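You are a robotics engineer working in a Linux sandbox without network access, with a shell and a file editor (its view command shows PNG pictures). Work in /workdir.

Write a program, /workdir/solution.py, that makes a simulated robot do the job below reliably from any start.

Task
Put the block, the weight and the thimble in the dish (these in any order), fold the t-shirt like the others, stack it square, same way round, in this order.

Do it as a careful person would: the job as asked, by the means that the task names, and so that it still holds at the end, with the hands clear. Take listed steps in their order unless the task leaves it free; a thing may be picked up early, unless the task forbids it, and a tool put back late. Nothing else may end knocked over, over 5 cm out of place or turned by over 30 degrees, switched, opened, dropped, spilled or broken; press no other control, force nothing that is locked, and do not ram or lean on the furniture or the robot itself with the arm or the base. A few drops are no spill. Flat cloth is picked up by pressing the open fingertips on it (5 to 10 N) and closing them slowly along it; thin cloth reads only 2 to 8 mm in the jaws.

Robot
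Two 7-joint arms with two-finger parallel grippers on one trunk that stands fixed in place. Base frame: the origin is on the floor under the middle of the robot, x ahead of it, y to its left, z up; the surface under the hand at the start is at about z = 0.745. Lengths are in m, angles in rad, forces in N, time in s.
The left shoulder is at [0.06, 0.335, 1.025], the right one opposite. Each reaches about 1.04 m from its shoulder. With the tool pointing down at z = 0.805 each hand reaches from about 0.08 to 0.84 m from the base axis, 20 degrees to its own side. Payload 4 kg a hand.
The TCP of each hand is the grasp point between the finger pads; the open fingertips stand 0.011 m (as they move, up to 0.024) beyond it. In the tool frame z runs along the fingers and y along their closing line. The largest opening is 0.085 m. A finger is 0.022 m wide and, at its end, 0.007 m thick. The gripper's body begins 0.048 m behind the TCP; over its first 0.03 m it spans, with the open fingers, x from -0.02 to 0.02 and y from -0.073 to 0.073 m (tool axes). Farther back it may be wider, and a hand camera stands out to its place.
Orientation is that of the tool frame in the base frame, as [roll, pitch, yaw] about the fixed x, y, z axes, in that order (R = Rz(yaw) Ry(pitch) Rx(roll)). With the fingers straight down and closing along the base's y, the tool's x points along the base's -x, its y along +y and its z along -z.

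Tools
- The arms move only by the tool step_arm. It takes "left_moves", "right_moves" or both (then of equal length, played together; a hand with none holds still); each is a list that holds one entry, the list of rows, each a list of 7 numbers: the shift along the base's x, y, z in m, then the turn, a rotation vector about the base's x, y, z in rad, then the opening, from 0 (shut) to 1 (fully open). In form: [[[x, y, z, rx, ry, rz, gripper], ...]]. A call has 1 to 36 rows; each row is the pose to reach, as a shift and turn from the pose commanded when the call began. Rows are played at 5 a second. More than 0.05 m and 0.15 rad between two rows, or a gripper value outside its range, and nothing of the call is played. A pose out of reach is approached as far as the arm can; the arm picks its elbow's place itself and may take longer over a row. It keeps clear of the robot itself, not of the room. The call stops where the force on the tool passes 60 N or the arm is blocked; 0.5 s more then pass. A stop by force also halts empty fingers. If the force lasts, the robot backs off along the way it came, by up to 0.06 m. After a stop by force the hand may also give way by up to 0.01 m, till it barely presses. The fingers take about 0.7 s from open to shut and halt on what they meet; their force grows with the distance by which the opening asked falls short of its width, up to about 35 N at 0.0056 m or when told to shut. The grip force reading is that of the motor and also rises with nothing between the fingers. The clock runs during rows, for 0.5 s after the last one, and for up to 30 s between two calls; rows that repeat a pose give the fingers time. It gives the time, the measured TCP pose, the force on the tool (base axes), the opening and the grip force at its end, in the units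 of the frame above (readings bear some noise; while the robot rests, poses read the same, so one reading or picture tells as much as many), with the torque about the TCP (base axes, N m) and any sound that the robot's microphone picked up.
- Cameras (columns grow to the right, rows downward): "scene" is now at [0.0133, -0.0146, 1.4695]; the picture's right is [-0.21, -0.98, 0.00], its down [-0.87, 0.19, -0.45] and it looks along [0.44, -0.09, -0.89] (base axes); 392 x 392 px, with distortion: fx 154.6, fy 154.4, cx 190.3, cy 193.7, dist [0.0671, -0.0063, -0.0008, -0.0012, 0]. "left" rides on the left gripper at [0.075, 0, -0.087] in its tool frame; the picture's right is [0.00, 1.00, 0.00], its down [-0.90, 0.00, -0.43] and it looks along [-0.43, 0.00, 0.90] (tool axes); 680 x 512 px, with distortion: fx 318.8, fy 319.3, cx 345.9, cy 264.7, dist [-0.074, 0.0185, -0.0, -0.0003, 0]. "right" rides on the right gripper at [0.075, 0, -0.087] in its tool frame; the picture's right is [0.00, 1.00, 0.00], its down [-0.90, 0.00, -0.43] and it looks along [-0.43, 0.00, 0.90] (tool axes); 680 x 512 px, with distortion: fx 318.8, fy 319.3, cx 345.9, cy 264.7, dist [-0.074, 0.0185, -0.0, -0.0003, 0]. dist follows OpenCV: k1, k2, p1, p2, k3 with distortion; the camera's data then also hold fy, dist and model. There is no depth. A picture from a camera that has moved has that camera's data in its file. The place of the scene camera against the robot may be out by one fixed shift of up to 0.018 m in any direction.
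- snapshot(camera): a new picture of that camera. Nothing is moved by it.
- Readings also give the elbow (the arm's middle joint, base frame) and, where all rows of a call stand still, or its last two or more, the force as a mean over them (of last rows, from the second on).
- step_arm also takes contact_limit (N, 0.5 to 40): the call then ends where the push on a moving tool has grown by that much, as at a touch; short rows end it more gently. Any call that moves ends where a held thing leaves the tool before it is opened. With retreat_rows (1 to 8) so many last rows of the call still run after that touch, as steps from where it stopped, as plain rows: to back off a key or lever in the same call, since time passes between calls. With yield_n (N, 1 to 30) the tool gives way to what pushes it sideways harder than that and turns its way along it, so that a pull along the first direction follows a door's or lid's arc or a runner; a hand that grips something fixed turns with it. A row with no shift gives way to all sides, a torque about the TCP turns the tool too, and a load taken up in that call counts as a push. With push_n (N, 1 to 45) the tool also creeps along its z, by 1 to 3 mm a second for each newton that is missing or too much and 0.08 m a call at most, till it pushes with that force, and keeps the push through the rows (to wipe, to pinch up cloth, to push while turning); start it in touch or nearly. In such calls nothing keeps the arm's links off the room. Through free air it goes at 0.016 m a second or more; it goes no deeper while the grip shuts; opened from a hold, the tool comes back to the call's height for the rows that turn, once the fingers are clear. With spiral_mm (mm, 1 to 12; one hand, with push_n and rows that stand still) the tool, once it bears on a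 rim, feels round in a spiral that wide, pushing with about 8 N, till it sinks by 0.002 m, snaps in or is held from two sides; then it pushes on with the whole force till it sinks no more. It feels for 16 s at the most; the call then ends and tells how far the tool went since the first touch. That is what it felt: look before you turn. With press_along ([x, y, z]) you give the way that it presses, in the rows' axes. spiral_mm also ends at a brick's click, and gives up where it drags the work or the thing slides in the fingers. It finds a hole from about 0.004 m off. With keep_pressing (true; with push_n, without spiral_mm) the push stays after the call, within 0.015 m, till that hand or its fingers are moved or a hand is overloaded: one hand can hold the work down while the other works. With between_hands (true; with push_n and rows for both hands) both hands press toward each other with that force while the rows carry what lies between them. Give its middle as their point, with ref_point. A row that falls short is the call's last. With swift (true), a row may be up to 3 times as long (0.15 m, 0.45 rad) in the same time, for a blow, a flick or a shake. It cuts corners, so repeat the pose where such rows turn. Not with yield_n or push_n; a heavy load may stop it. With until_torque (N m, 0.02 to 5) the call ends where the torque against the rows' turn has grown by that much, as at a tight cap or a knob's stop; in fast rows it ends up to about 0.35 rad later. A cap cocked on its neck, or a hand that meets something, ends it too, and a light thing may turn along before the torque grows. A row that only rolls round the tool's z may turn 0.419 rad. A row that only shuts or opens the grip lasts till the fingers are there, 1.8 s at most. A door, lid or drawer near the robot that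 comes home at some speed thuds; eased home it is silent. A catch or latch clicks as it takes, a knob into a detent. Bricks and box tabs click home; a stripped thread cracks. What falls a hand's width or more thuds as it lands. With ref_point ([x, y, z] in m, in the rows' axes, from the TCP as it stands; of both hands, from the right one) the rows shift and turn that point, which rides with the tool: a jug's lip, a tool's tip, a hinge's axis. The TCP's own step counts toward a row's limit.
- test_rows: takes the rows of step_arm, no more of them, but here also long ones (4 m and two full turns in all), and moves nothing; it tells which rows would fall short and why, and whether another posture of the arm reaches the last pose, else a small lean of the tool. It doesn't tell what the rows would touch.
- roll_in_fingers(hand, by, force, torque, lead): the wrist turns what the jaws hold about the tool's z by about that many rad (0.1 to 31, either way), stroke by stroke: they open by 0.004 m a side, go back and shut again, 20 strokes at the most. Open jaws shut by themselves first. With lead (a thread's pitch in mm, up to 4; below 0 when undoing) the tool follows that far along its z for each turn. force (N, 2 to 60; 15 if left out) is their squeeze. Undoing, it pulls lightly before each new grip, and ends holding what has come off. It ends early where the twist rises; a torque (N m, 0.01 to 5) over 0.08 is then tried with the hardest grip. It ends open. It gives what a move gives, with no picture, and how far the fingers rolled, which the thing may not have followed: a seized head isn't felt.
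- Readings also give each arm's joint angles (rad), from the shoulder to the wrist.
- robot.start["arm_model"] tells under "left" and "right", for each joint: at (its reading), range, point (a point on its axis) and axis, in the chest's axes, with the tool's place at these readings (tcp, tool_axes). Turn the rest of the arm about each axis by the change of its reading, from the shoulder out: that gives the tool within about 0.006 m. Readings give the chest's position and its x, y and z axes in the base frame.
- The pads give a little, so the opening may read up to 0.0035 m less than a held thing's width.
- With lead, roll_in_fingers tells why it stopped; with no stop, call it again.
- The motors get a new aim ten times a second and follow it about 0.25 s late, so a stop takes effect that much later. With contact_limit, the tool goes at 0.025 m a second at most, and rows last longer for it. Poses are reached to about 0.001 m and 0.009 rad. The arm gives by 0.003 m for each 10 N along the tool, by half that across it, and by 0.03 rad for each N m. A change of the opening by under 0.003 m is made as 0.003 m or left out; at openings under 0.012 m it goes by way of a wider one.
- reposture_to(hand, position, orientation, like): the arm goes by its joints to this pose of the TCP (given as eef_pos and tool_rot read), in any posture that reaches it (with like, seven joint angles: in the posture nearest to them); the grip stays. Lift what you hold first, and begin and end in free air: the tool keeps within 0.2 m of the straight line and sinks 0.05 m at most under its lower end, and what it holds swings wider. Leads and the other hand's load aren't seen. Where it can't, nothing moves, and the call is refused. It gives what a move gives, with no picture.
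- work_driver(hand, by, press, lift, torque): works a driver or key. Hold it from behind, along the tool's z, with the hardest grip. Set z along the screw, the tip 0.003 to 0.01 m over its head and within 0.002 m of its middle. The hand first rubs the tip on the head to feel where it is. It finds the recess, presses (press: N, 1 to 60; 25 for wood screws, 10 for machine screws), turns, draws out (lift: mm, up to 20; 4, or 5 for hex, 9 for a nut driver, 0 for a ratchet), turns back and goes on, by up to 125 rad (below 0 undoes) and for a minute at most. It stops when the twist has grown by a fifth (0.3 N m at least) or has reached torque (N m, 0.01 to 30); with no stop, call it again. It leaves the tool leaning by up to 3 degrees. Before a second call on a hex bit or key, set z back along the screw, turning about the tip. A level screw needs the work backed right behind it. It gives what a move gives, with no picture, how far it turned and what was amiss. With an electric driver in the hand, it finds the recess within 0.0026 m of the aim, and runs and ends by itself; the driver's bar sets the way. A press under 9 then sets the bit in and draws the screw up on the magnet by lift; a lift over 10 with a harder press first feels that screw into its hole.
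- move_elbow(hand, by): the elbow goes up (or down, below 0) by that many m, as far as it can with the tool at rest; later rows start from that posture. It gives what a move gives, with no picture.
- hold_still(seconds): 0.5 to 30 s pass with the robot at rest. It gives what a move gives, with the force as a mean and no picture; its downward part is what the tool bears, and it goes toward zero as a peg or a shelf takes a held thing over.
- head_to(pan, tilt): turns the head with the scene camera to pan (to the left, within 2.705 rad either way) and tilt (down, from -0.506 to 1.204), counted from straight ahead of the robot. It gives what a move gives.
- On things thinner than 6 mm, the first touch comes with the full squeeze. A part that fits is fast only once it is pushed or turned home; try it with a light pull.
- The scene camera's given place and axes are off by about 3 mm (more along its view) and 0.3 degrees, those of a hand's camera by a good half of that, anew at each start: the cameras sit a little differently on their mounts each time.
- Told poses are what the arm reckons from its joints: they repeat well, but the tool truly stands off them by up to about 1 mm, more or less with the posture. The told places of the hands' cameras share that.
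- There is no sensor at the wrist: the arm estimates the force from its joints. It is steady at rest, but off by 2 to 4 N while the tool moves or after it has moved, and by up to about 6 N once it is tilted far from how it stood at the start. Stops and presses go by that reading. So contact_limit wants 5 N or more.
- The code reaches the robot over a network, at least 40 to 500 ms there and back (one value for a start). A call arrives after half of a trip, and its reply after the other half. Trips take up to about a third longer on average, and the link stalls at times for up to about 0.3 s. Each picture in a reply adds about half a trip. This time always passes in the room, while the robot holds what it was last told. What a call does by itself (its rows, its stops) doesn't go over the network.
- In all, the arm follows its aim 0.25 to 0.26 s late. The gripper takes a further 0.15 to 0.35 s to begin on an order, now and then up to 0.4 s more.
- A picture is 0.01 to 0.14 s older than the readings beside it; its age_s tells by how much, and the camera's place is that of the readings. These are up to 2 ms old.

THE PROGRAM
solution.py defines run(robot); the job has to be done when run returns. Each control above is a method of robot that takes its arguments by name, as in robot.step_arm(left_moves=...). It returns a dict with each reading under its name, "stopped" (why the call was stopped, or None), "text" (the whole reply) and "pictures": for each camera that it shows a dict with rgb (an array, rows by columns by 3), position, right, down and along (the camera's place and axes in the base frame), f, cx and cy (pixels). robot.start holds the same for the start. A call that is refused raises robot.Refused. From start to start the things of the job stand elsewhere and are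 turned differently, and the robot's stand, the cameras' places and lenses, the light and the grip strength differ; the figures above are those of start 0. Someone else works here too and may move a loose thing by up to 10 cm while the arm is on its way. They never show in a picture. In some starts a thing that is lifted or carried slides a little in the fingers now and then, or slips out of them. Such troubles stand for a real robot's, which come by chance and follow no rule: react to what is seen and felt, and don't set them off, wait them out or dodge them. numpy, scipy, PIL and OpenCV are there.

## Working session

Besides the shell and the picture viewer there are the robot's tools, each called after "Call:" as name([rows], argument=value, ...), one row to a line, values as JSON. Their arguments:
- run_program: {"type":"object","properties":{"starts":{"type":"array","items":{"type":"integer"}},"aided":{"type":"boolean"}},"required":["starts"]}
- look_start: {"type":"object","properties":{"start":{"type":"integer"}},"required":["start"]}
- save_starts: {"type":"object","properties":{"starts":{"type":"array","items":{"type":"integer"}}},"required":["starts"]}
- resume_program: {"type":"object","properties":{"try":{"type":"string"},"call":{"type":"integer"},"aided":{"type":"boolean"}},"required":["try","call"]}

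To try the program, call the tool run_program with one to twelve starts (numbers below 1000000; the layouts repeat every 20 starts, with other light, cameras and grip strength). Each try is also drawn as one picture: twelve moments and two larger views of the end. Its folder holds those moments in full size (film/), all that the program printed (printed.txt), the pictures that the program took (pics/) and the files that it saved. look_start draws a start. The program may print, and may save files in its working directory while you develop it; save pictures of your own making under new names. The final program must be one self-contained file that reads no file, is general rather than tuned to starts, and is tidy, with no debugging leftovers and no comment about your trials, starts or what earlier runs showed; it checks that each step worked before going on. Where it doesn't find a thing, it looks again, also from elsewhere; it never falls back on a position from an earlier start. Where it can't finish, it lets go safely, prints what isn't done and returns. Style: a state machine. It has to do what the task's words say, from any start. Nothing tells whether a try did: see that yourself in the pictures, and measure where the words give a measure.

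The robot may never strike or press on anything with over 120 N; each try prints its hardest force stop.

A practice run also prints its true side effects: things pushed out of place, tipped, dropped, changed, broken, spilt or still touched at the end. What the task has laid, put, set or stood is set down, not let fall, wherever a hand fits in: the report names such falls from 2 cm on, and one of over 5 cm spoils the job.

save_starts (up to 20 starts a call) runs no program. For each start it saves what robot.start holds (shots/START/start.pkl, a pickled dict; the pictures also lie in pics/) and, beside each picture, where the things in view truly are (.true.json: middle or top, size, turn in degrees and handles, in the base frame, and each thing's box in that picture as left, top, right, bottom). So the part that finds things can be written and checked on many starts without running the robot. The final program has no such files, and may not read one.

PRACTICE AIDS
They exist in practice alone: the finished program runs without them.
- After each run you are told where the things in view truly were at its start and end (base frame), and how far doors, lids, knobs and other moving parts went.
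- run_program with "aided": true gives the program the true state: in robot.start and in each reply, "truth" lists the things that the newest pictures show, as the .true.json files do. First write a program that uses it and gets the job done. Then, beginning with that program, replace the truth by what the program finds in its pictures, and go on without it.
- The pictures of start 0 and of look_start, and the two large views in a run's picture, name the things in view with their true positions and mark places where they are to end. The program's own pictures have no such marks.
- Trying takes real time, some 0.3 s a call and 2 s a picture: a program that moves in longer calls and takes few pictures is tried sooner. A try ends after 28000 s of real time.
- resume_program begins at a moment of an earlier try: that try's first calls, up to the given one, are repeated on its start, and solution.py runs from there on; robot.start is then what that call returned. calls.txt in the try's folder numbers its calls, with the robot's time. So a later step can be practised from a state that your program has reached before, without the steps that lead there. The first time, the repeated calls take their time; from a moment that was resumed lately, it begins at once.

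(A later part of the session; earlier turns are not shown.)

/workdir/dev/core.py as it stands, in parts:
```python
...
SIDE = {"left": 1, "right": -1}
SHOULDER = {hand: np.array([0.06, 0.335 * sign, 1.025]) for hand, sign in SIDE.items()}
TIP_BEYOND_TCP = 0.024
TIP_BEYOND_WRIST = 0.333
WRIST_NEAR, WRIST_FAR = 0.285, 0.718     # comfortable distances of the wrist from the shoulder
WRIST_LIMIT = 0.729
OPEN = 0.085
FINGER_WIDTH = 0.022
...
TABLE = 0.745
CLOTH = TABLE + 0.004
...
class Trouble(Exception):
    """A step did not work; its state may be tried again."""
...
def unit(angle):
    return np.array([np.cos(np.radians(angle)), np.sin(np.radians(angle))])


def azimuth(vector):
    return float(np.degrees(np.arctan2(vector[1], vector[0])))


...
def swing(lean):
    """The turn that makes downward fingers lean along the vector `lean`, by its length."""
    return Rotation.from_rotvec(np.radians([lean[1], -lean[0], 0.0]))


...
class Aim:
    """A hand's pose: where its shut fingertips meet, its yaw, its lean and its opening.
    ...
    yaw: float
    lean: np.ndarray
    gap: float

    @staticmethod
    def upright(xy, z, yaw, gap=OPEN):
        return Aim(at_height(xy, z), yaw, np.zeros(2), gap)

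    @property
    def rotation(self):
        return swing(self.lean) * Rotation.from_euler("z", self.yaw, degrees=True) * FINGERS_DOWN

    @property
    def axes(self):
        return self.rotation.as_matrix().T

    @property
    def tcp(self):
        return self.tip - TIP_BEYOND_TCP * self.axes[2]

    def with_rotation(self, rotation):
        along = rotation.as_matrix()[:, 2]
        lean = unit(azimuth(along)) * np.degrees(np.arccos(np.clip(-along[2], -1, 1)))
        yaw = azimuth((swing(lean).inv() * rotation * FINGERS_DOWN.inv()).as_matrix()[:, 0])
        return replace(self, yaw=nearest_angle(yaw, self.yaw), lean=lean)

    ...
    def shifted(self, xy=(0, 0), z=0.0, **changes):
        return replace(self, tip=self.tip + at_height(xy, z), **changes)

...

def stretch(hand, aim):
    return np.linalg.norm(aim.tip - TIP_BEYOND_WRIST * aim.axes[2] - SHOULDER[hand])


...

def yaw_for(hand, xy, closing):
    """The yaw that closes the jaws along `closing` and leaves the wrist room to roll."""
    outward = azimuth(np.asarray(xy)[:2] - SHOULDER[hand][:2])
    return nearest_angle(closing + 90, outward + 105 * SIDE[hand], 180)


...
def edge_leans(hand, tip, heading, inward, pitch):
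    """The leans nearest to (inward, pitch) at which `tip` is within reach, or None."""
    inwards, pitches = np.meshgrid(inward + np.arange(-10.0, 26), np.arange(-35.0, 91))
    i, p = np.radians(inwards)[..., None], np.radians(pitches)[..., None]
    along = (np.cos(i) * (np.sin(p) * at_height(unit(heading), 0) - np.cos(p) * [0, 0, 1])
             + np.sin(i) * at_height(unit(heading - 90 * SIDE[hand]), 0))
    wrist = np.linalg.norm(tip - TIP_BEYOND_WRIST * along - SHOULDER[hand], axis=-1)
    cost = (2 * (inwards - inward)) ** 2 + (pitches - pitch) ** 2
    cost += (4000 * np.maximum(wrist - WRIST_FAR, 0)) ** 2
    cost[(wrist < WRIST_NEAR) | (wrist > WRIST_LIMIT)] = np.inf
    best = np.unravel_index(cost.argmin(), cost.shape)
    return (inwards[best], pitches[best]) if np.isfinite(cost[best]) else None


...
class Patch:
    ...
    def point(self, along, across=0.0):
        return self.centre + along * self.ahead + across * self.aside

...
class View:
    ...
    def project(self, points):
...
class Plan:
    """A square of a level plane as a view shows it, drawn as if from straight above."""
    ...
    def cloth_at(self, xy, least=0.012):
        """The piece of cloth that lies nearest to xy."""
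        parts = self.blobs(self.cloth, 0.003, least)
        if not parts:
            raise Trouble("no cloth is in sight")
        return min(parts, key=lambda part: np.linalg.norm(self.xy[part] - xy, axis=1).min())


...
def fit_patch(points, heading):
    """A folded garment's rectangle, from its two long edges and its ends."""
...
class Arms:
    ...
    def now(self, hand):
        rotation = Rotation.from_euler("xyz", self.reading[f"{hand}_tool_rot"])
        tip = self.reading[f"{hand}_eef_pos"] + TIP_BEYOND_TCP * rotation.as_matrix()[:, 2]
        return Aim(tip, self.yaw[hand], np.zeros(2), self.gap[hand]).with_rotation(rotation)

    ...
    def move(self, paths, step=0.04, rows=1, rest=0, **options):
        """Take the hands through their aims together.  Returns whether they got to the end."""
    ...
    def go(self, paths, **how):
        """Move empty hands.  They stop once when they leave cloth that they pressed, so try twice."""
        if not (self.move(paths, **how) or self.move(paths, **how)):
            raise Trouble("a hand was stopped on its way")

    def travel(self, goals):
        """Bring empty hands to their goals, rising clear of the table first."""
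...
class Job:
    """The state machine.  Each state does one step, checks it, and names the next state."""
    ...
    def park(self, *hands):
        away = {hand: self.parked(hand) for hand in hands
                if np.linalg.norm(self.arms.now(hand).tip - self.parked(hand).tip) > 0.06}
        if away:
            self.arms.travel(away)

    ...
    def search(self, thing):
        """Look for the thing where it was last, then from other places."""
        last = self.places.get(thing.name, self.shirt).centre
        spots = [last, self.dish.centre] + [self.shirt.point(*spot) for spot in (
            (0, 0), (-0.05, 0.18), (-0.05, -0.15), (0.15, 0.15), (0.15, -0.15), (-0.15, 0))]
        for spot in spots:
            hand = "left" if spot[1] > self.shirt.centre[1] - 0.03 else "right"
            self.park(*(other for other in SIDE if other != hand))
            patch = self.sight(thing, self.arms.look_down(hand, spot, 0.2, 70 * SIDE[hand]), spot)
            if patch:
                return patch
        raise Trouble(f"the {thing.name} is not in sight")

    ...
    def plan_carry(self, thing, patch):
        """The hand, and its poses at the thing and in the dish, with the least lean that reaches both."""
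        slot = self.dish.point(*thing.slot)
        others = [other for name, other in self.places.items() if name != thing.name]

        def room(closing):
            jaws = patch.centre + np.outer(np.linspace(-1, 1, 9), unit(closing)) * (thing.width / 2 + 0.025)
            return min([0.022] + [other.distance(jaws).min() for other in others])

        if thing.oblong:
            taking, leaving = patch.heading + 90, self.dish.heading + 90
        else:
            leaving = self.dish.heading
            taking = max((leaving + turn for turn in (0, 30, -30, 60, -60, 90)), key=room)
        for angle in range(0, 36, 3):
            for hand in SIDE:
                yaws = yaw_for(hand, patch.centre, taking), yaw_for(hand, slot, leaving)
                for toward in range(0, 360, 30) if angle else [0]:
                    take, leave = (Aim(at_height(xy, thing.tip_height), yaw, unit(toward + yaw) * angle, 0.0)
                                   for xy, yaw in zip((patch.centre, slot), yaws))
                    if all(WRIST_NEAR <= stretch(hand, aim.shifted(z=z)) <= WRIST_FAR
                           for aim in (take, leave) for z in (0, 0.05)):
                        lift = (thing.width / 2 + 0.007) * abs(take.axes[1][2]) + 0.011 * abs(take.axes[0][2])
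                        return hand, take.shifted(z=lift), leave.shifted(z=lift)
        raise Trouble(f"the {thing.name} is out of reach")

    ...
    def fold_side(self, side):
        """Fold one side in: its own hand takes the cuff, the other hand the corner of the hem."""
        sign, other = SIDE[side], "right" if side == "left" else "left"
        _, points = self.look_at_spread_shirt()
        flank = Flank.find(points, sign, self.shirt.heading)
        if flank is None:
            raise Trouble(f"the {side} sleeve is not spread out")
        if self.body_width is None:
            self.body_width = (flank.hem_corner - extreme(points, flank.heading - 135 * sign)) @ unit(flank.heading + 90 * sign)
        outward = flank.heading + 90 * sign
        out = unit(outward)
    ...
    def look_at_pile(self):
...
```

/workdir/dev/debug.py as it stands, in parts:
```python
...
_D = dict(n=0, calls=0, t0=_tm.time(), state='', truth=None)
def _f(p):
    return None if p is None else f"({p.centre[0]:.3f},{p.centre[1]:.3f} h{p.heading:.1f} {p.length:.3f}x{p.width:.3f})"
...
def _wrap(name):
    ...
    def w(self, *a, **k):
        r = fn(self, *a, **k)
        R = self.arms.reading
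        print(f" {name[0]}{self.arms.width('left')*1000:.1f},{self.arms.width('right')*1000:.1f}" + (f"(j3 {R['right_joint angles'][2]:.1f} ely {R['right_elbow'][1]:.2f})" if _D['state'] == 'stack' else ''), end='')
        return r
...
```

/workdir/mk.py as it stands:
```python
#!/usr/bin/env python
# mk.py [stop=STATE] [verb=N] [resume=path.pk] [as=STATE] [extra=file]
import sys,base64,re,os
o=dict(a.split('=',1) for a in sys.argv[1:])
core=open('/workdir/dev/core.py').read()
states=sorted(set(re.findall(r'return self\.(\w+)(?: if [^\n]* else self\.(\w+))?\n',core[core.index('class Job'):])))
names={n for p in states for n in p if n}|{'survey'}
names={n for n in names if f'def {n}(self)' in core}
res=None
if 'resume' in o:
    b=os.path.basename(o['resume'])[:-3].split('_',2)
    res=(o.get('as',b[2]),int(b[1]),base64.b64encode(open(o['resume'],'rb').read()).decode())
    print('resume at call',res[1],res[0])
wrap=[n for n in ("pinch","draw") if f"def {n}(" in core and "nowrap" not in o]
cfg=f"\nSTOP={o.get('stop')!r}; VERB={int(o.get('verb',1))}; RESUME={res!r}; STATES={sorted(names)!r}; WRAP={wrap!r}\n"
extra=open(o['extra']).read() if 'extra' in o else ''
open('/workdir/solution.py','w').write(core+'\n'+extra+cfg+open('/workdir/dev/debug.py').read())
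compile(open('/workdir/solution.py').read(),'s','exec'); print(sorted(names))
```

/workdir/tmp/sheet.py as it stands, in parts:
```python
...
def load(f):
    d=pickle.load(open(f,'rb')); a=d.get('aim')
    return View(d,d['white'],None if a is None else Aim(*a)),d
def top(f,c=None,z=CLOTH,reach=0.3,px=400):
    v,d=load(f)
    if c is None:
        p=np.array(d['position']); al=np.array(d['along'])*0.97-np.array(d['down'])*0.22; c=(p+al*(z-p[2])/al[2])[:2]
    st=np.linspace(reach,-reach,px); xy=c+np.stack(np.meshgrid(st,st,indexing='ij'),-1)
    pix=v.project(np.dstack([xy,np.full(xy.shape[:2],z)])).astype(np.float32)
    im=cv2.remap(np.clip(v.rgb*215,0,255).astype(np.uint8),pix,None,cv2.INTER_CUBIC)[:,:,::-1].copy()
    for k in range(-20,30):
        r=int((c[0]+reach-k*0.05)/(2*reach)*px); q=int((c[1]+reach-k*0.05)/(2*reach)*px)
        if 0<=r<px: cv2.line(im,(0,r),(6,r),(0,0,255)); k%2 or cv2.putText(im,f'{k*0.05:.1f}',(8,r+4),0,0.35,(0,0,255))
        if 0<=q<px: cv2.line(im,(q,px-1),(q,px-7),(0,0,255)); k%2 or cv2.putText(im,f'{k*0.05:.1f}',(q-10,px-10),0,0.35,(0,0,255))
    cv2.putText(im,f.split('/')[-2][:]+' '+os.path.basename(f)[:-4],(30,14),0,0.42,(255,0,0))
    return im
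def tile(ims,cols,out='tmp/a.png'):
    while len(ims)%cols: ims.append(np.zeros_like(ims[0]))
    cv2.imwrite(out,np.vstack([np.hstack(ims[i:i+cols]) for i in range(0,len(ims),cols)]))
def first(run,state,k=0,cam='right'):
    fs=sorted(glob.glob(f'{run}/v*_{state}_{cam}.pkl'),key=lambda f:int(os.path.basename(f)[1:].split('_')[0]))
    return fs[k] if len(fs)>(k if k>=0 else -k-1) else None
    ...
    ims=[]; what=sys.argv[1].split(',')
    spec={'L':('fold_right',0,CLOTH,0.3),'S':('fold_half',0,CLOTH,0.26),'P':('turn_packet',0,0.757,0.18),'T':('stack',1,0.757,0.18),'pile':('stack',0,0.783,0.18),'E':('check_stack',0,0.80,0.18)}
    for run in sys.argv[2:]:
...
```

View /workdir/tmp/a.png

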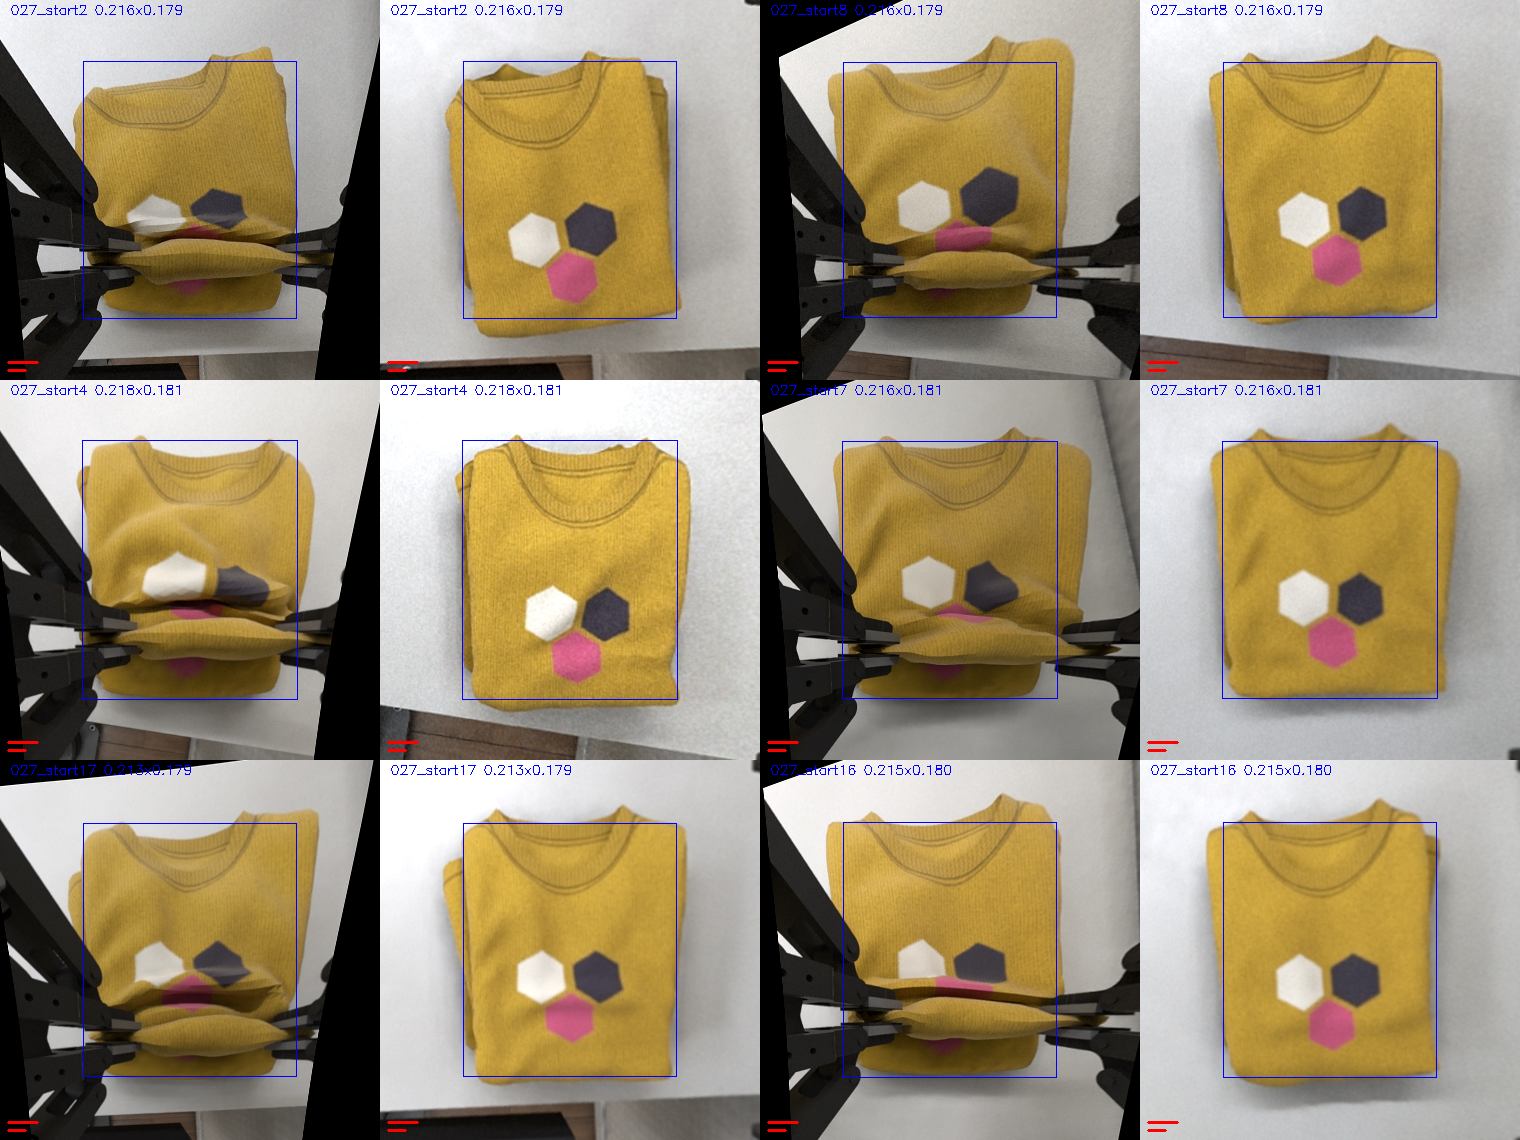

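```bash
cd /workdir; cat > tmp/strips.py <<'EOF'
import sys; sys.path.insert(0,'/workdir/tmp')
from sheet import *
ims=[]
for run in sys.argv[1:]:
    f=first(run,'fold_half',0)
    if not f: continue
    v,d=load(f); c=np.array(d['position'])[:2]+[0,-0.1]
    pl=Plan(v,c,CLOTH+0.002,0.4); p=fit_patch(pl.xy[pl.cloth_at(c)],0)
    a,b=np.meshgrid(np.linspace(0.25,-0.25,600),np.linspace(0.125,-0.125,300),indexing='ij'); xy=p.centre+a[...,None]*p.ahead+b[...,None]*p.aside
    pix=v.project(np.dstack([xy,np.full(xy.shape[:2],CLOTH+0.002)])).astype(np.float32)
    im=cv2.remap(np.clip(v.rgb*215,0,255).astype(np.uint8),pix,None,cv2.INTER_CUBIC)[:,:,::-1].copy()
    for s in (1,-1): x=int(150+s*0.089*1200); cv2.line(im,(x,0),(x,600),(255,0,0))
    cv2.putText(im,f'{run[5:]} {p.length:.3f}x{p.width:.3f}',(45,12),0,0.45,(0,0,255)); ims.append(im)
tile(ims,6)
EOF
python tmp/strips.py runs/027_start{1,2,3,4,5,7,8,14,16,17,18,19}
```

```text
(no output)
```

View /workdir/tmp/a.png

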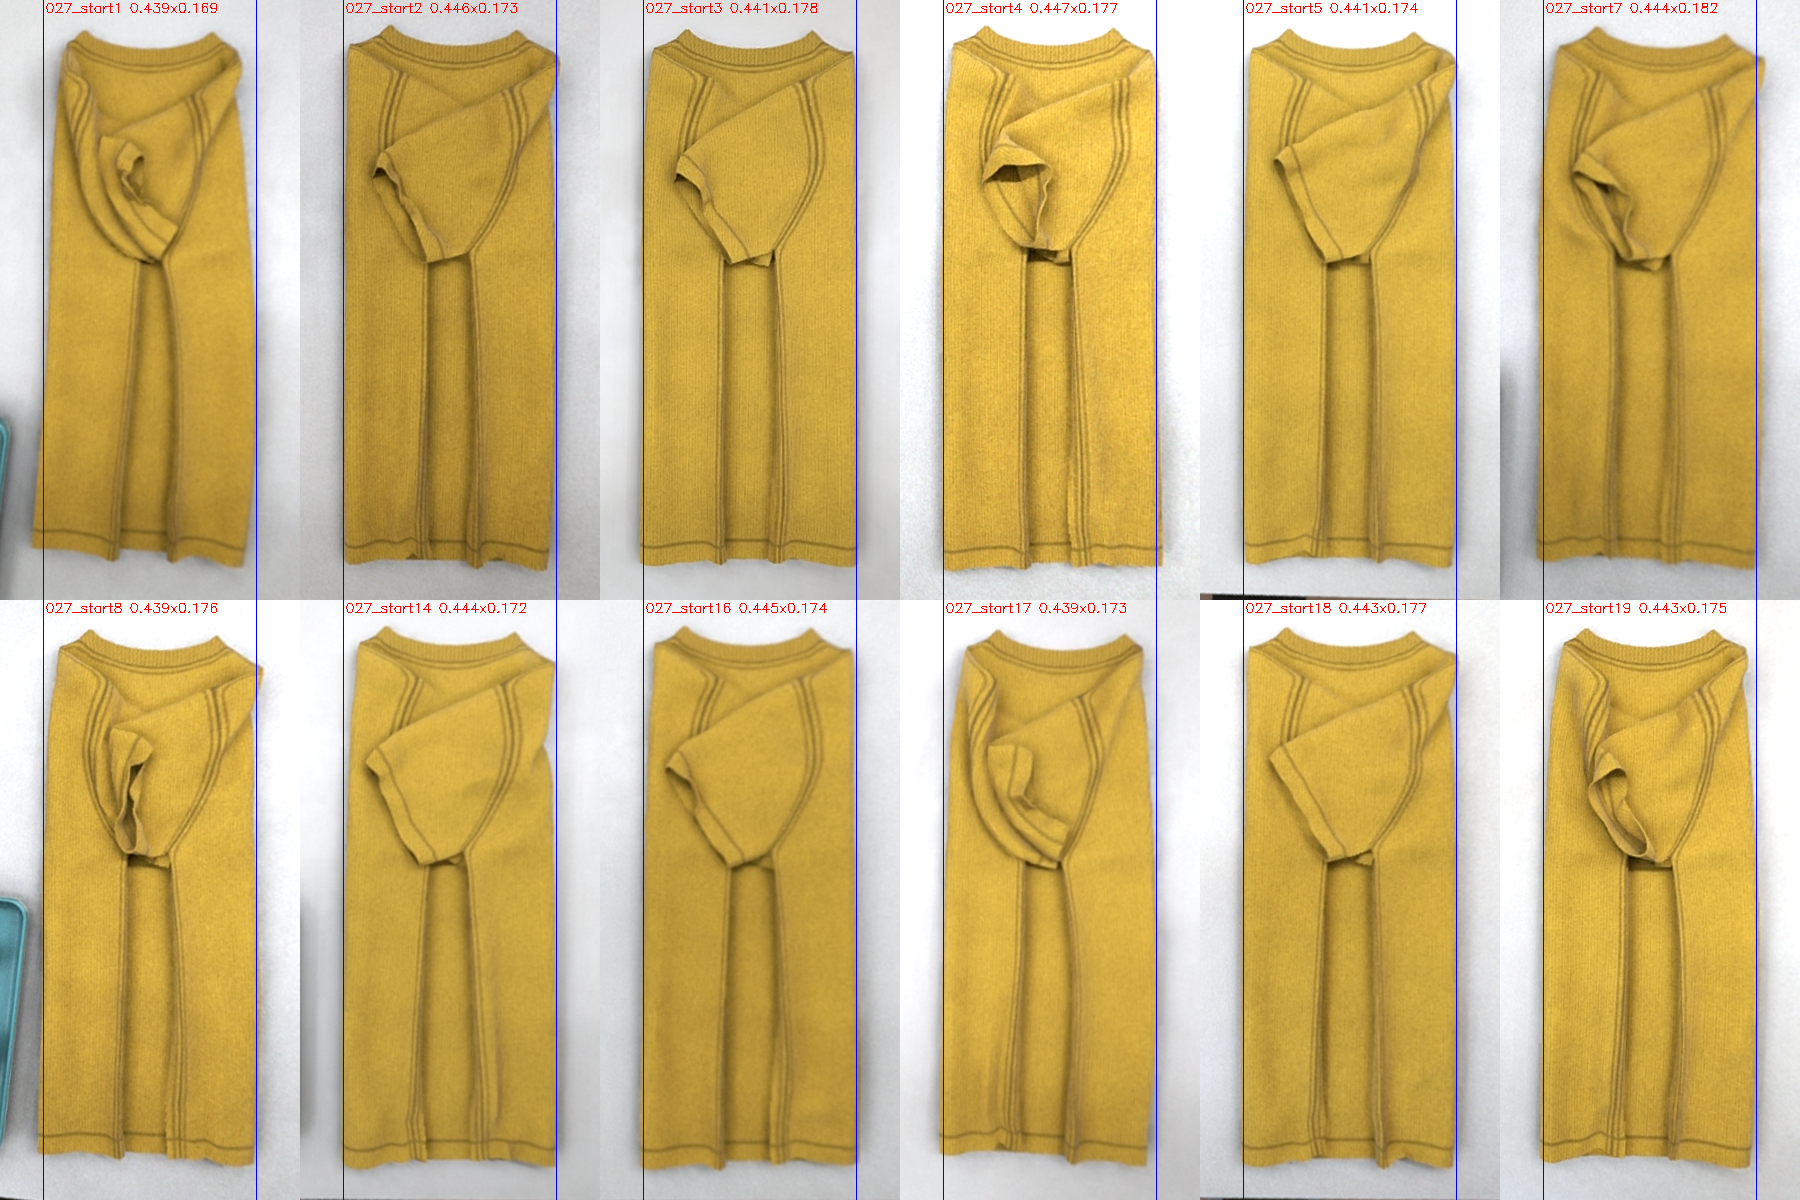

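```bash
cd /workdir; cp dev/core.py dev/core_027.py; python - <<'EOF'
import re
s=open('dev/core.py').read()
def rep(a,b,n=1):
    global s
    assert s.count(a)>=1,a
    assert n!=1 or s.count(a)==1,(a,s.count(a))
    s=s.replace(a,b)
rep('''SHOULDER = {hand''','''OTHER = {"left": "right", "right": "left"}
SHOULDER = {hand''')
rep('''WRIST_NEAR, WRIST_FAR = 0.285, 0.718     # comfortable distances of the wrist from the shoulder
WRIST_LIMIT = 0.729
''','''WRIST_NEAR, WRIST_FAR = 0.285, 0.718     # comfortable distances of a wrist from its shoulder
SHOULDER_ROOM = 0.21                     # and from the other one, seen from above
MOST_STRAIN = 0.011
''')
rep('''    return Rotation.from_rotvec(np.radians([lean[1], -lean[0], 0.0]))''','''    return Rotation.from_rotvec(np.radians(lean) @ [[0, -1, 0], [1, 0, 0]])''')
rep('''    def with_rotation(self, rotation):''','''    @property
    def wrist(self):
        return self.tip - TIP_BEYOND_WRIST * self.axes[2]

    def with_rotation(self, rotation):''')
a=s.index('def stretch(hand'); b=s.index('def yaw_for')
s=s[:a]+'''def strain(hand, wrists):
    """How far wrists at these places lie outside the arm's comfortable room; negative inside."""
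    reach = np.linalg.norm(wrists - SHOULDER[hand], axis=-1)
    room = np.linalg.norm((wrists - SHOULDER[OTHER[hand]])[..., :2], axis=-1)
    return np.maximum.reduce([WRIST_NEAR - reach, reach - WRIST_FAR, SHOULDER_ROOM - room])


def reachable(hand, aim):
    """The aim, with the least added lean at which the hand can reach it."""
    if strain(hand, aim.wrist) <= MOST_STRAIN + 0.001:
        return aim
    outward = azimuth(aim.tip - SHOULDER[hand])
    ways = unit(outward + np.array([0, 180, 30, -30, 150, -150, 60, -60, 120, -120, 90, -90])).T
    leans = np.concatenate([ways * angle for angle in range(1, 81)])
    fits = strain(hand, aim.tip - TIP_BEYOND_WRIST * swing(leans).apply(aim.axes[2])) <= 0
    if not fits.any():
        raise Trouble(f"a place is out of the {hand} hand's reach")
    return aim.with_rotation(swing(leans[fits.argmax()]) * aim.rotation)


'''+s[b:]
rep('''    wrist = np.linalg.norm(tip - TIP_BEYOND_WRIST * along - SHOULDER[hand], axis=-1)
    cost = (2 * (inwards - inward)) ** 2 + (pitches - pitch) ** 2
    cost += (4000 * np.maximum(wrist - WRIST_FAR, 0)) ** 2
    cost[(wrist < WRIST_NEAR) | (wrist > WRIST_LIMIT)] = np.inf
''','''    strains = strain(hand, tip - TIP_BEYOND_WRIST * along)
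    cost = (2 * (inwards - inward)) ** 2 + (pitches - pitch) ** 2 + (4000 * np.maximum(strains, 0)) ** 2
    cost[strains > MOST_STRAIN] = np.inf
''')
rep('''                    if all(WRIST_NEAR <= stretch(hand, aim.shifted(z=z)) <= WRIST_FAR
                           for aim in (take, leave) for z in (0, 0.05)):''','''                    if all(strain(hand, aim.wrist + [0, 0, z]) <= 0 for aim in (take, leave) for z in (0, 0.05)):''')
rep('''        sign, other = SIDE[side], "right" if side == "left" else "left"''','''        sign, other = SIDE[side], OTHER[side]''')
rep('''self.park(*(other for other in SIDE if other != hand))''','''self.park(OTHER[hand])''',2)
open('dev/core.py','w').write(s)
EOF
cat > dev/x3.py <<'EOF'
import random
def _tp():
    ps=sorted([o for o in _D['truth'] if o['name'].startswith('folded')],key=lambda o:-o['centre'][2])
    return [(o['centre'],o['yaw']+90,o['tilt']) for o in ps]
def _exp(self):
    arms=self.arms
    self.look_at_pile(); print('\npile',_f(self.pile),_tp())
    a=random.choice([0.045,0.06,0.075]); print('a',a)
    for turn in (8,12):
        pile=self.pile
        pivot=pile.point(-0.107); h=pile.heading+turn
        goal=replace(pile,heading=h,centre=pivot+unit(h)*0.107)
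        side=-(pile.width/2+FINGER_WIDTH/2)
        start=Aim.upright(pile.point(a,side-0.015),TABLE+0.006,pile.heading-90,0.0)
        arms.travel({'right':start.shifted(z=0.06)})
        arms.move({'right':[start]},step=0.01,contact_limit=8)
        arms.move({'right':[Aim.upright(goal.point(a,side),TABLE+0.006,h-90,0.0)]},step=0.006,rest=1)
        print('F',arms.reading['right_contact_force'],arms.reading['right_elbow'])
        arms.go({'right':[arms.now('right').shifted(-goal.aside*0.012)]})
        self.look_at_pile(); print('want',_f(goal),'got',_f(self.pile),_tp())
    return None
Job.clear_thing=_exp
EOF
./mk.py extra=dev/x3.py verb=1
```

```text
['check_dish', 'check_stack', 'clear_thing', 'fold_half', 'fold_left', 'fold_right', 'shift_shirt', 'stack', 'survey', 'turn_packet']
```

Call:
run_program(starts=[10,14,7,30,34,27], aided=true)

```text
start 10: the program ran to its end; ended at 44 s after 26 calls; force stops 0; side effects: tee pile was pushed out of place; picture: runs/028_start10/film.png
truly, at the start (base frame, m): block middle [0.477, -0.167, 0.766], turned -87.0 degrees; dish top [0.497, 0.123, 0.749], turned -90.0 degrees; weight middle [0.607, -0.257, 0.765], turned 90.0 degrees; thimble middle [0.587, -0.077, 0.761], turned 90.0 degrees; yellow t-shirt middle [0.618, -0.167, 0.747], its own corners (two of the hem, then the upper outer ends) [[0.387, -0.333, 0.747], [0.387, 0.0, 0.747], [0.733, 0.086, 0.748], [0.733, -0.419, 0.748]], the middle of its top edge [0.821, -0.167, 0.747], 100% lying open; dish middle [0.497, 0.123, 0.755], turned -90.0 degrees; folded yellow t-shirt middle [0.595, -0.56, 0.776], turned -108.0 degrees; folded yellow t-shirt middle [0.604, -0.558, 0.755], turned -111.0 degrees
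truly, at the end (base frame, m): block middle [0.477, -0.167, 0.766], turned -87.0 degrees; dish top [0.497, 0.123, 0.749], turned -90.0 degrees; weight middle [0.607, -0.257, 0.765], turned 90.0 degrees; yellow t-shirt middle [0.618, -0.167, 0.747], its own corners (two of the hem, then the upper outer ends) [[0.387, -0.333, 0.747], [0.387, 0.0, 0.747], [0.733, 0.086, 0.748], [0.733, -0.419, 0.748]], the middle of its top edge [0.821, -0.167, 0.747], 100% lying open; folded yellow t-shirt middle [0.599, -0.508, 0.776], turned -87.0 degrees; folded yellow t-shirt middle [0.609, -0.507, 0.755], turned -91.0 degrees; dish middle [0.497, 0.123, 0.755], turned -90.0 degrees

pile (0.592,-0.556 h-18.3 0.214x0.179) [([0.595, -0.56, 0.776], -18.0, 0), ([0.604, -0.558, 0.755], -21.0, 0)]
a 0.045
F [0.5, -1.4, 1.8] [0.3332, -0.6, 1.197]
want (0.596,-0.541 h-10.3 0.214x0.179) got (0.596,-0.536 h-9.3 0.215x0.176) [([0.598, -0.538, 0.776], -9.0, 0), ([0.608, -0.543, 0.755], -13.0, 0)]
F [-2.1, 0.2, -0.9] [0.3511, -0.586, 1.1901]
want (0.597,-0.514 h2.7 0.215x0.176) got (0.596,-0.506 h2.6 0.216x0.177) [([0.599, -0.508, 0.776], 3.0, 0), ([0.609, -0.507, 0.755], -1.0, 0)]
end c26 real=59

start 14: the program ran to its end; ended at 45 s after 24 calls; force stops 0; side effects: none; picture: runs/028_start14/film.png
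truly, at the start (base frame, m): block middle [0.477, -0.167, 0.766], turned -87.0 degrees; dish top [0.497, 0.123, 0.749], turned -90.0 degrees; weight middle [0.61, -0.254, 0.765], turned 89.0 degrees; thimble middle [0.587, -0.077, 0.761], turned 90.0 degrees; yellow t-shirt middle [0.618, -0.167, 0.747], its own corners (two of the hem, then the upper outer ends) [[0.387, -0.333, 0.747], [0.387, 0.0, 0.747], [0.733, 0.086, 0.748], [0.733, -0.419, 0.748]], the middle of its top edge [0.821, -0.167, 0.747], 100% lying open; dish middle [0.497, 0.123, 0.755], turned -90.0 degrees; folded yellow t-shirt middle [0.581, -0.546, 0.776], turned -94.0 degrees; folded yellow t-shirt middle [0.591, -0.547, 0.755], turned -97.0 degrees
truly, at the end (base frame, m): block middle [0.477, -0.167, 0.766], turned -87.0 degrees; dish top [0.497, 0.123, 0.749], turned -90.0 degrees; weight middle [0.61, -0.254, 0.765], turned 89.0 degrees; yellow t-shirt middle [0.618, -0.167, 0.747], its own corners (two of the hem, then the upper outer ends) [[0.387, -0.333, 0.747], [0.387, 0.0, 0.747], [0.733, 0.086, 0.748], [0.733, -0.419, 0.748]], the middle of its top edge [0.821, -0.167, 0.747], 100% lying open; folded yellow t-shirt middle [0.57, -0.505, 0.776], turned -70.0 degrees; folded yellow t-shirt middle [0.579, -0.496, 0.755], turned -73.0 degrees; dish middle [0.497, 0.123, 0.755], turned -90.0 degrees

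pile (0.580,-0.543 h-4.3 0.216x0.180) [([0.581, -0.546, 0.776], -4.0, 0), ([0.591, -0.547, 0.755], -7.0, 0)]
a 0.075
F [1.4, -0.7, 0.1] [0.3742, -0.5572, 1.189]
want (0.580,-0.528 h3.7 0.216x0.180) got (0.578,-0.527 h5.6 0.217x0.178) [([0.579, -0.528, 0.776], 6.0, 0), ([0.591, -0.522, 0.755], 2.0, 0)]
F [0.6, -0.2, 0.0] [0.382, -0.538, 1.198]
want (0.573,-0.505 h17.6 0.217x0.178) got (0.570,-0.504 h20.1 0.218x0.177) [([0.57, -0.505, 0.776], 20.0, 0), ([0.579, -0.496, 0.755], 17.0, 0)]
end c24 real=54

start 7: the program ran to its end; ended at 50 s after 27 calls; force stops 0; side effects: tee pile was pushed out of place; picture: runs/028_start7/film.png
truly, at the start (base frame, m): block middle [0.377, -0.167, 0.766], turned -87.0 degrees; dish top [0.397, 0.123, 0.749], turned -90.0 degrees; weight middle [0.51, -0.258, 0.765], turned 89.0 degrees; thimble middle [0.487, -0.077, 0.761], turned 90.0 degrees; yellow t-shirt middle [0.518, -0.167, 0.747], its own corners (two of the hem, then the upper outer ends) [[0.287, -0.333, 0.747], [0.287, 0.0, 0.747], [0.633, 0.086, 0.748], [0.633, -0.419, 0.748]], the middle of its top edge [0.721, -0.167, 0.747], 100% lying open; dish middle [0.397, 0.123, 0.755], turned -90.0 degrees; folded yellow t-shirt middle [0.502, -0.568, 0.776], turned -102.0 degrees; folded yellow t-shirt middle [0.511, -0.569, 0.755], turned -105.0 degrees
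truly, at the end (base frame, m): block middle [0.377, -0.167, 0.766], turned -87.0 degrees; dish top [0.397, 0.123, 0.749], turned -90.0 degrees; weight middle [0.51, -0.258, 0.765], turned 89.0 degrees; thimble middle [0.487, -0.077, 0.761], turned 90.0 degrees; yellow t-shirt middle [0.518, -0.167, 0.747], its own corners (two of the hem, then the upper outer ends) [[0.287, -0.333, 0.747], [0.287, 0.0, 0.747], [0.633, 0.086, 0.748], [0.633, -0.419, 0.748]], the middle of its top edge [0.721, -0.167, 0.747], 100% lying open; folded yellow t-shirt middle [0.499, -0.515, 0.776], turned -80.0 degrees; folded yellow t-shirt middle [0.511, -0.507, 0.755], turned -84.0 degrees; dish middle [0.397, 0.123, 0.755], turned -90.0 degrees

pile (0.502,-0.562 h-12.1 0.216x0.181) [([0.502, -0.568, 0.776], -12.0, 0), ([0.511, -0.569, 0.755], -15.0, 0)]
a 0.045
F [0.2, -1.0, -1.8] [0.3432, -0.5079, 1.2801]
want (0.504,-0.548 h-4.1 0.216x0.181) got (0.502,-0.542 h-2.9 0.217x0.177) [([0.502, -0.546, 0.776], -3.0, 0), ([0.513, -0.55, 0.755], -7.0, 0)]
F [0.5, -1.1, -1.2] [0.351, -0.4909, 1.2829]
want (0.501,-0.520 h9.1 0.217x0.177) got (0.500,-0.512 h9.7 0.217x0.179) [([0.499, -0.515, 0.776], 10.0, 0), ([0.511, -0.507, 0.755], 6.0, 0)]
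end c27 real=66

start 30: the program ran to its end; ended at 50 s after 27 calls; force stops 0; side effects: tee pile was pushed out of place; picture: runs/028_start30/film.png
truly, at the start (base frame, m): block middle [0.477, -0.167, 0.766], turned -87.0 degrees; dish top [0.497, 0.123, 0.749], turned -90.0 degrees; weight middle [0.607, -0.257, 0.765], turned 90.0 degrees; thimble middle [0.587, -0.077, 0.761], turned 90.0 degrees; yellow t-shirt middle [0.618, -0.167, 0.747], its own corners (two of the hem, then the upper outer ends) [[0.387, -0.333, 0.747], [0.387, 0.0, 0.747], [0.733, 0.086, 0.748], [0.733, -0.419, 0.748]], the middle of its top edge [0.821, -0.167, 0.747], 100% lying open; dish middle [0.497, 0.123, 0.755], turned -90.0 degrees; folded yellow t-shirt middle [0.595, -0.56, 0.776], turned -108.0 degrees; folded yellow t-shirt middle [0.604, -0.558, 0.755], turned -111.0 degrees
truly, at the end (base frame, m): block middle [0.477, -0.167, 0.766], turned -87.0 degrees; dish top [0.497, 0.123, 0.749], turned -90.0 degrees; weight middle [0.607, -0.257, 0.765], turned 90.0 degrees; thimble middle [0.587, -0.077, 0.761], turned 90.0 degrees; yellow t-shirt middle [0.618, -0.167, 0.747], its own corners (two of the hem, then the upper outer ends) [[0.387, -0.333, 0.747], [0.387, 0.0, 0.747], [0.733, 0.086, 0.748], [0.733, -0.419, 0.748]], the middle of its top edge [0.821, -0.167, 0.747], 100% lying open; folded yellow t-shirt middle [0.595, -0.506, 0.776], turned -83.0 degrees; folded yellow t-shirt middle [0.607, -0.5, 0.755], turned -87.0 degrees; dish middle [0.497, 0.123, 0.755], turned -90.0 degrees

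pile (0.591,-0.553 h-18.4 0.216x0.180) [([0.595, -0.56, 0.776], -18.0, 0), ([0.604, -0.558, 0.755], -21.0, 0)]
a 0.06
F [0.0, -2.6, -1.1] [0.402, -0.4809, 1.219]
want (0.595,-0.539 h-10.4 0.216x0.180) got (0.593,-0.532 h-8.0 0.217x0.177) [([0.597, -0.537, 0.776], -8.0, 0), ([0.607, -0.543, 0.755], -12.0, 0)]
F [-1.4, -1.4, -2.2] [0.41, -0.4659, 1.2149]
want (0.594,-0.510 h4.0 0.217x0.177) got (0.591,-0.500 h6.2 0.217x0.178) [([0.595, -0.506, 0.776], 7.0, 0), ([0.607, -0.5, 0.755], 3.0, 0)]
end c27 real=67

start 34: the program ran to its end; ended at 54 s after 27 calls; force stops 0; side effects: none; picture: runs/028_start34/film.png
truly, at the start (base frame, m): block middle [0.477, -0.167, 0.766], turned -87.0 degrees; dish top [0.497, 0.123, 0.749], turned -90.0 degrees; weight middle [0.61, -0.254, 0.765], turned 89.0 degrees; thimble middle [0.587, -0.077, 0.761], turned 90.0 degrees; yellow t-shirt middle [0.618, -0.167, 0.747], its own corners (two of the hem, then the upper outer ends) [[0.387, -0.333, 0.747], [0.387, 0.0, 0.747], [0.733, 0.086, 0.748], [0.733, -0.419, 0.748]], the middle of its top edge [0.821, -0.167, 0.747], 100% lying open; dish middle [0.497, 0.123, 0.755], turned -90.0 degrees; folded yellow t-shirt middle [0.581, -0.546, 0.776], turned -94.0 degrees; folded yellow t-shirt middle [0.591, -0.547, 0.755], turned -97.0 degrees
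truly, at the end (base frame, m): block middle [0.477, -0.167, 0.766], turned -87.0 degrees; dish top [0.497, 0.123, 0.749], turned -90.0 degrees; weight middle [0.61, -0.254, 0.765], turned 89.0 degrees; thimble middle [0.587, -0.077, 0.761], turned 90.0 degrees; yellow t-shirt middle [0.618, -0.167, 0.747], its own corners (two of the hem, then the upper outer ends) [[0.387, -0.333, 0.747], [0.387, 0.0, 0.747], [0.733, 0.086, 0.748], [0.733, -0.419, 0.748]], the middle of its top edge [0.821, -0.167, 0.747], 100% lying open; folded yellow t-shirt middle [0.569, -0.498, 0.776], turned -70.0 degrees; folded yellow t-shirt middle [0.579, -0.49, 0.755], turned -74.0 degrees; dish middle [0.497, 0.123, 0.755], turned -90.0 degrees

pile (0.579,-0.542 h-4.1 0.215x0.179) [([0.581, -0.546, 0.776], -4.0, 0), ([0.591, -0.547, 0.755], -7.0, 0)]
a 0.06
F [0.4, -0.6, 0.5] [0.4088, -0.4681, 1.2161]
want (0.580,-0.527 h3.9 0.215x0.179) got (0.577,-0.523 h6.3 0.215x0.176) [([0.578, -0.525, 0.776], 6.0, 0), ([0.591, -0.519, 0.755], 2.0, 0)]
F [0.2, -0.5, 0.9] [0.411, -0.4461, 1.226]
want (0.572,-0.501 h18.3 0.215x0.176) got (0.568,-0.496 h20.0 0.216x0.177) [([0.569, -0.498, 0.776], 20.0, 0), ([0.579, -0.49, 0.755], 16.0, 0)]
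end c27 real=67

start 27: the program ran to its end; ended at 52 s after 27 calls; force stops 0; side effects: none; picture: runs/028_start27/film.png
truly, at the start (base frame, m): block middle [0.377, -0.167, 0.766], turned -87.0 degrees; dish top [0.397, 0.123, 0.749], turned -90.0 degrees; weight middle [0.51, -0.258, 0.765], turned 89.0 degrees; thimble middle [0.487, -0.077, 0.761], turned 90.0 degrees; yellow t-shirt middle [0.518, -0.167, 0.747], its own corners (two of the hem, then the upper outer ends) [[0.287, -0.333, 0.747], [0.287, 0.0, 0.747], [0.633, 0.086, 0.748], [0.633, -0.419, 0.748]], the middle of its top edge [0.721, -0.167, 0.747], 100% lying open; folded yellow t-shirt middle [0.502, -0.568, 0.776], turned -102.0 degrees; dish middle [0.397, 0.123, 0.755], turned -90.0 degrees; folded yellow t-shirt middle [0.511, -0.569, 0.755], turned -105.0 degrees
truly, at the end (base frame, m): block middle [0.377, -0.167, 0.766], turned -87.0 degrees; dish top [0.397, 0.123, 0.749], turned -90.0 degrees; weight middle [0.51, -0.258, 0.765], turned 89.0 degrees; yellow t-shirt middle [0.518, -0.167, 0.747], its own corners (two of the hem, then the upper outer ends) [[0.287, -0.333, 0.747], [0.287, 0.0, 0.747], [0.633, 0.086, 0.748], [0.633, -0.419, 0.748]], the middle of its top edge [0.721, -0.167, 0.747], 100% lying open; folded yellow t-shirt middle [0.496, -0.523, 0.776], turned -77.0 degrees; folded yellow t-shirt middle [0.507, -0.512, 0.755], turned -81.0 degrees; dish middle [0.397, 0.123, 0.755], turned -90.0 degrees

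pile (0.498,-0.565 h-12.5 0.214x0.179) [([0.502, -0.568, 0.776], -12.0, 0), ([0.511, -0.569, 0.755], -15.0, 0)]
a 0.075
F [1.0, -0.8, -0.2] [0.3752, -0.4799, 1.26]
want (0.500,-0.551 h-4.5 0.214x0.179) got (0.498,-0.548 h-1.9 0.215x0.176) [([0.501, -0.549, 0.776], -1.0, 0), ([0.511, -0.549, 0.755], -5.0, 0)]
F [1.3, -0.3, 0.2] [0.3808, -0.4569, 1.266]
want (0.496,-0.525 h10.1 0.215x0.176) got (0.493,-0.522 h12.5 0.216x0.177) [([0.496, -0.523, 0.776], 13.0, 0), ([0.507, -0.512, 0.755], 9.0, 0)]
end c27 real=63
```

```bash
cd /workdir; cat runs/026_start12/printed.txt | cut -c1-200; cat > tmp/raw.py <<'EOF'
import sys; sys.path.insert(0,'/workdir/tmp')
from sheet import *
ims=[]
for f in sys.argv[1:]:
    im=cv2.resize(load(f)[1]['rgb'][:,:,::-1],(476,358)).copy(); cv2.putText(im,f[5:],(5,14),0,0.45,(255,0,0)); ims.append(im)
tile(ims,4)
EOF
ls runs/026_start12/*.pkl | wc -l; python tmp/raw.py $(ls runs/026_start12/v*.pkl | sed -n 9,20p)
```

```text
clear_thing: the block slipped out of the fingers
clear_thing: the weight slipped out of the fingers
clear_thing: the weight does not stay where it was seen
clear_thing: the weight does not stay where it was seen
clear_thing: the weight does not stay where it was seen
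Stopped because the weight does not stay where it was seen. Not done: the block is not in the dish; the weight is not in the dish; the thimble is not in the dish; the t-shirt is not folded; the t-shir
end c105 real=243
43
```

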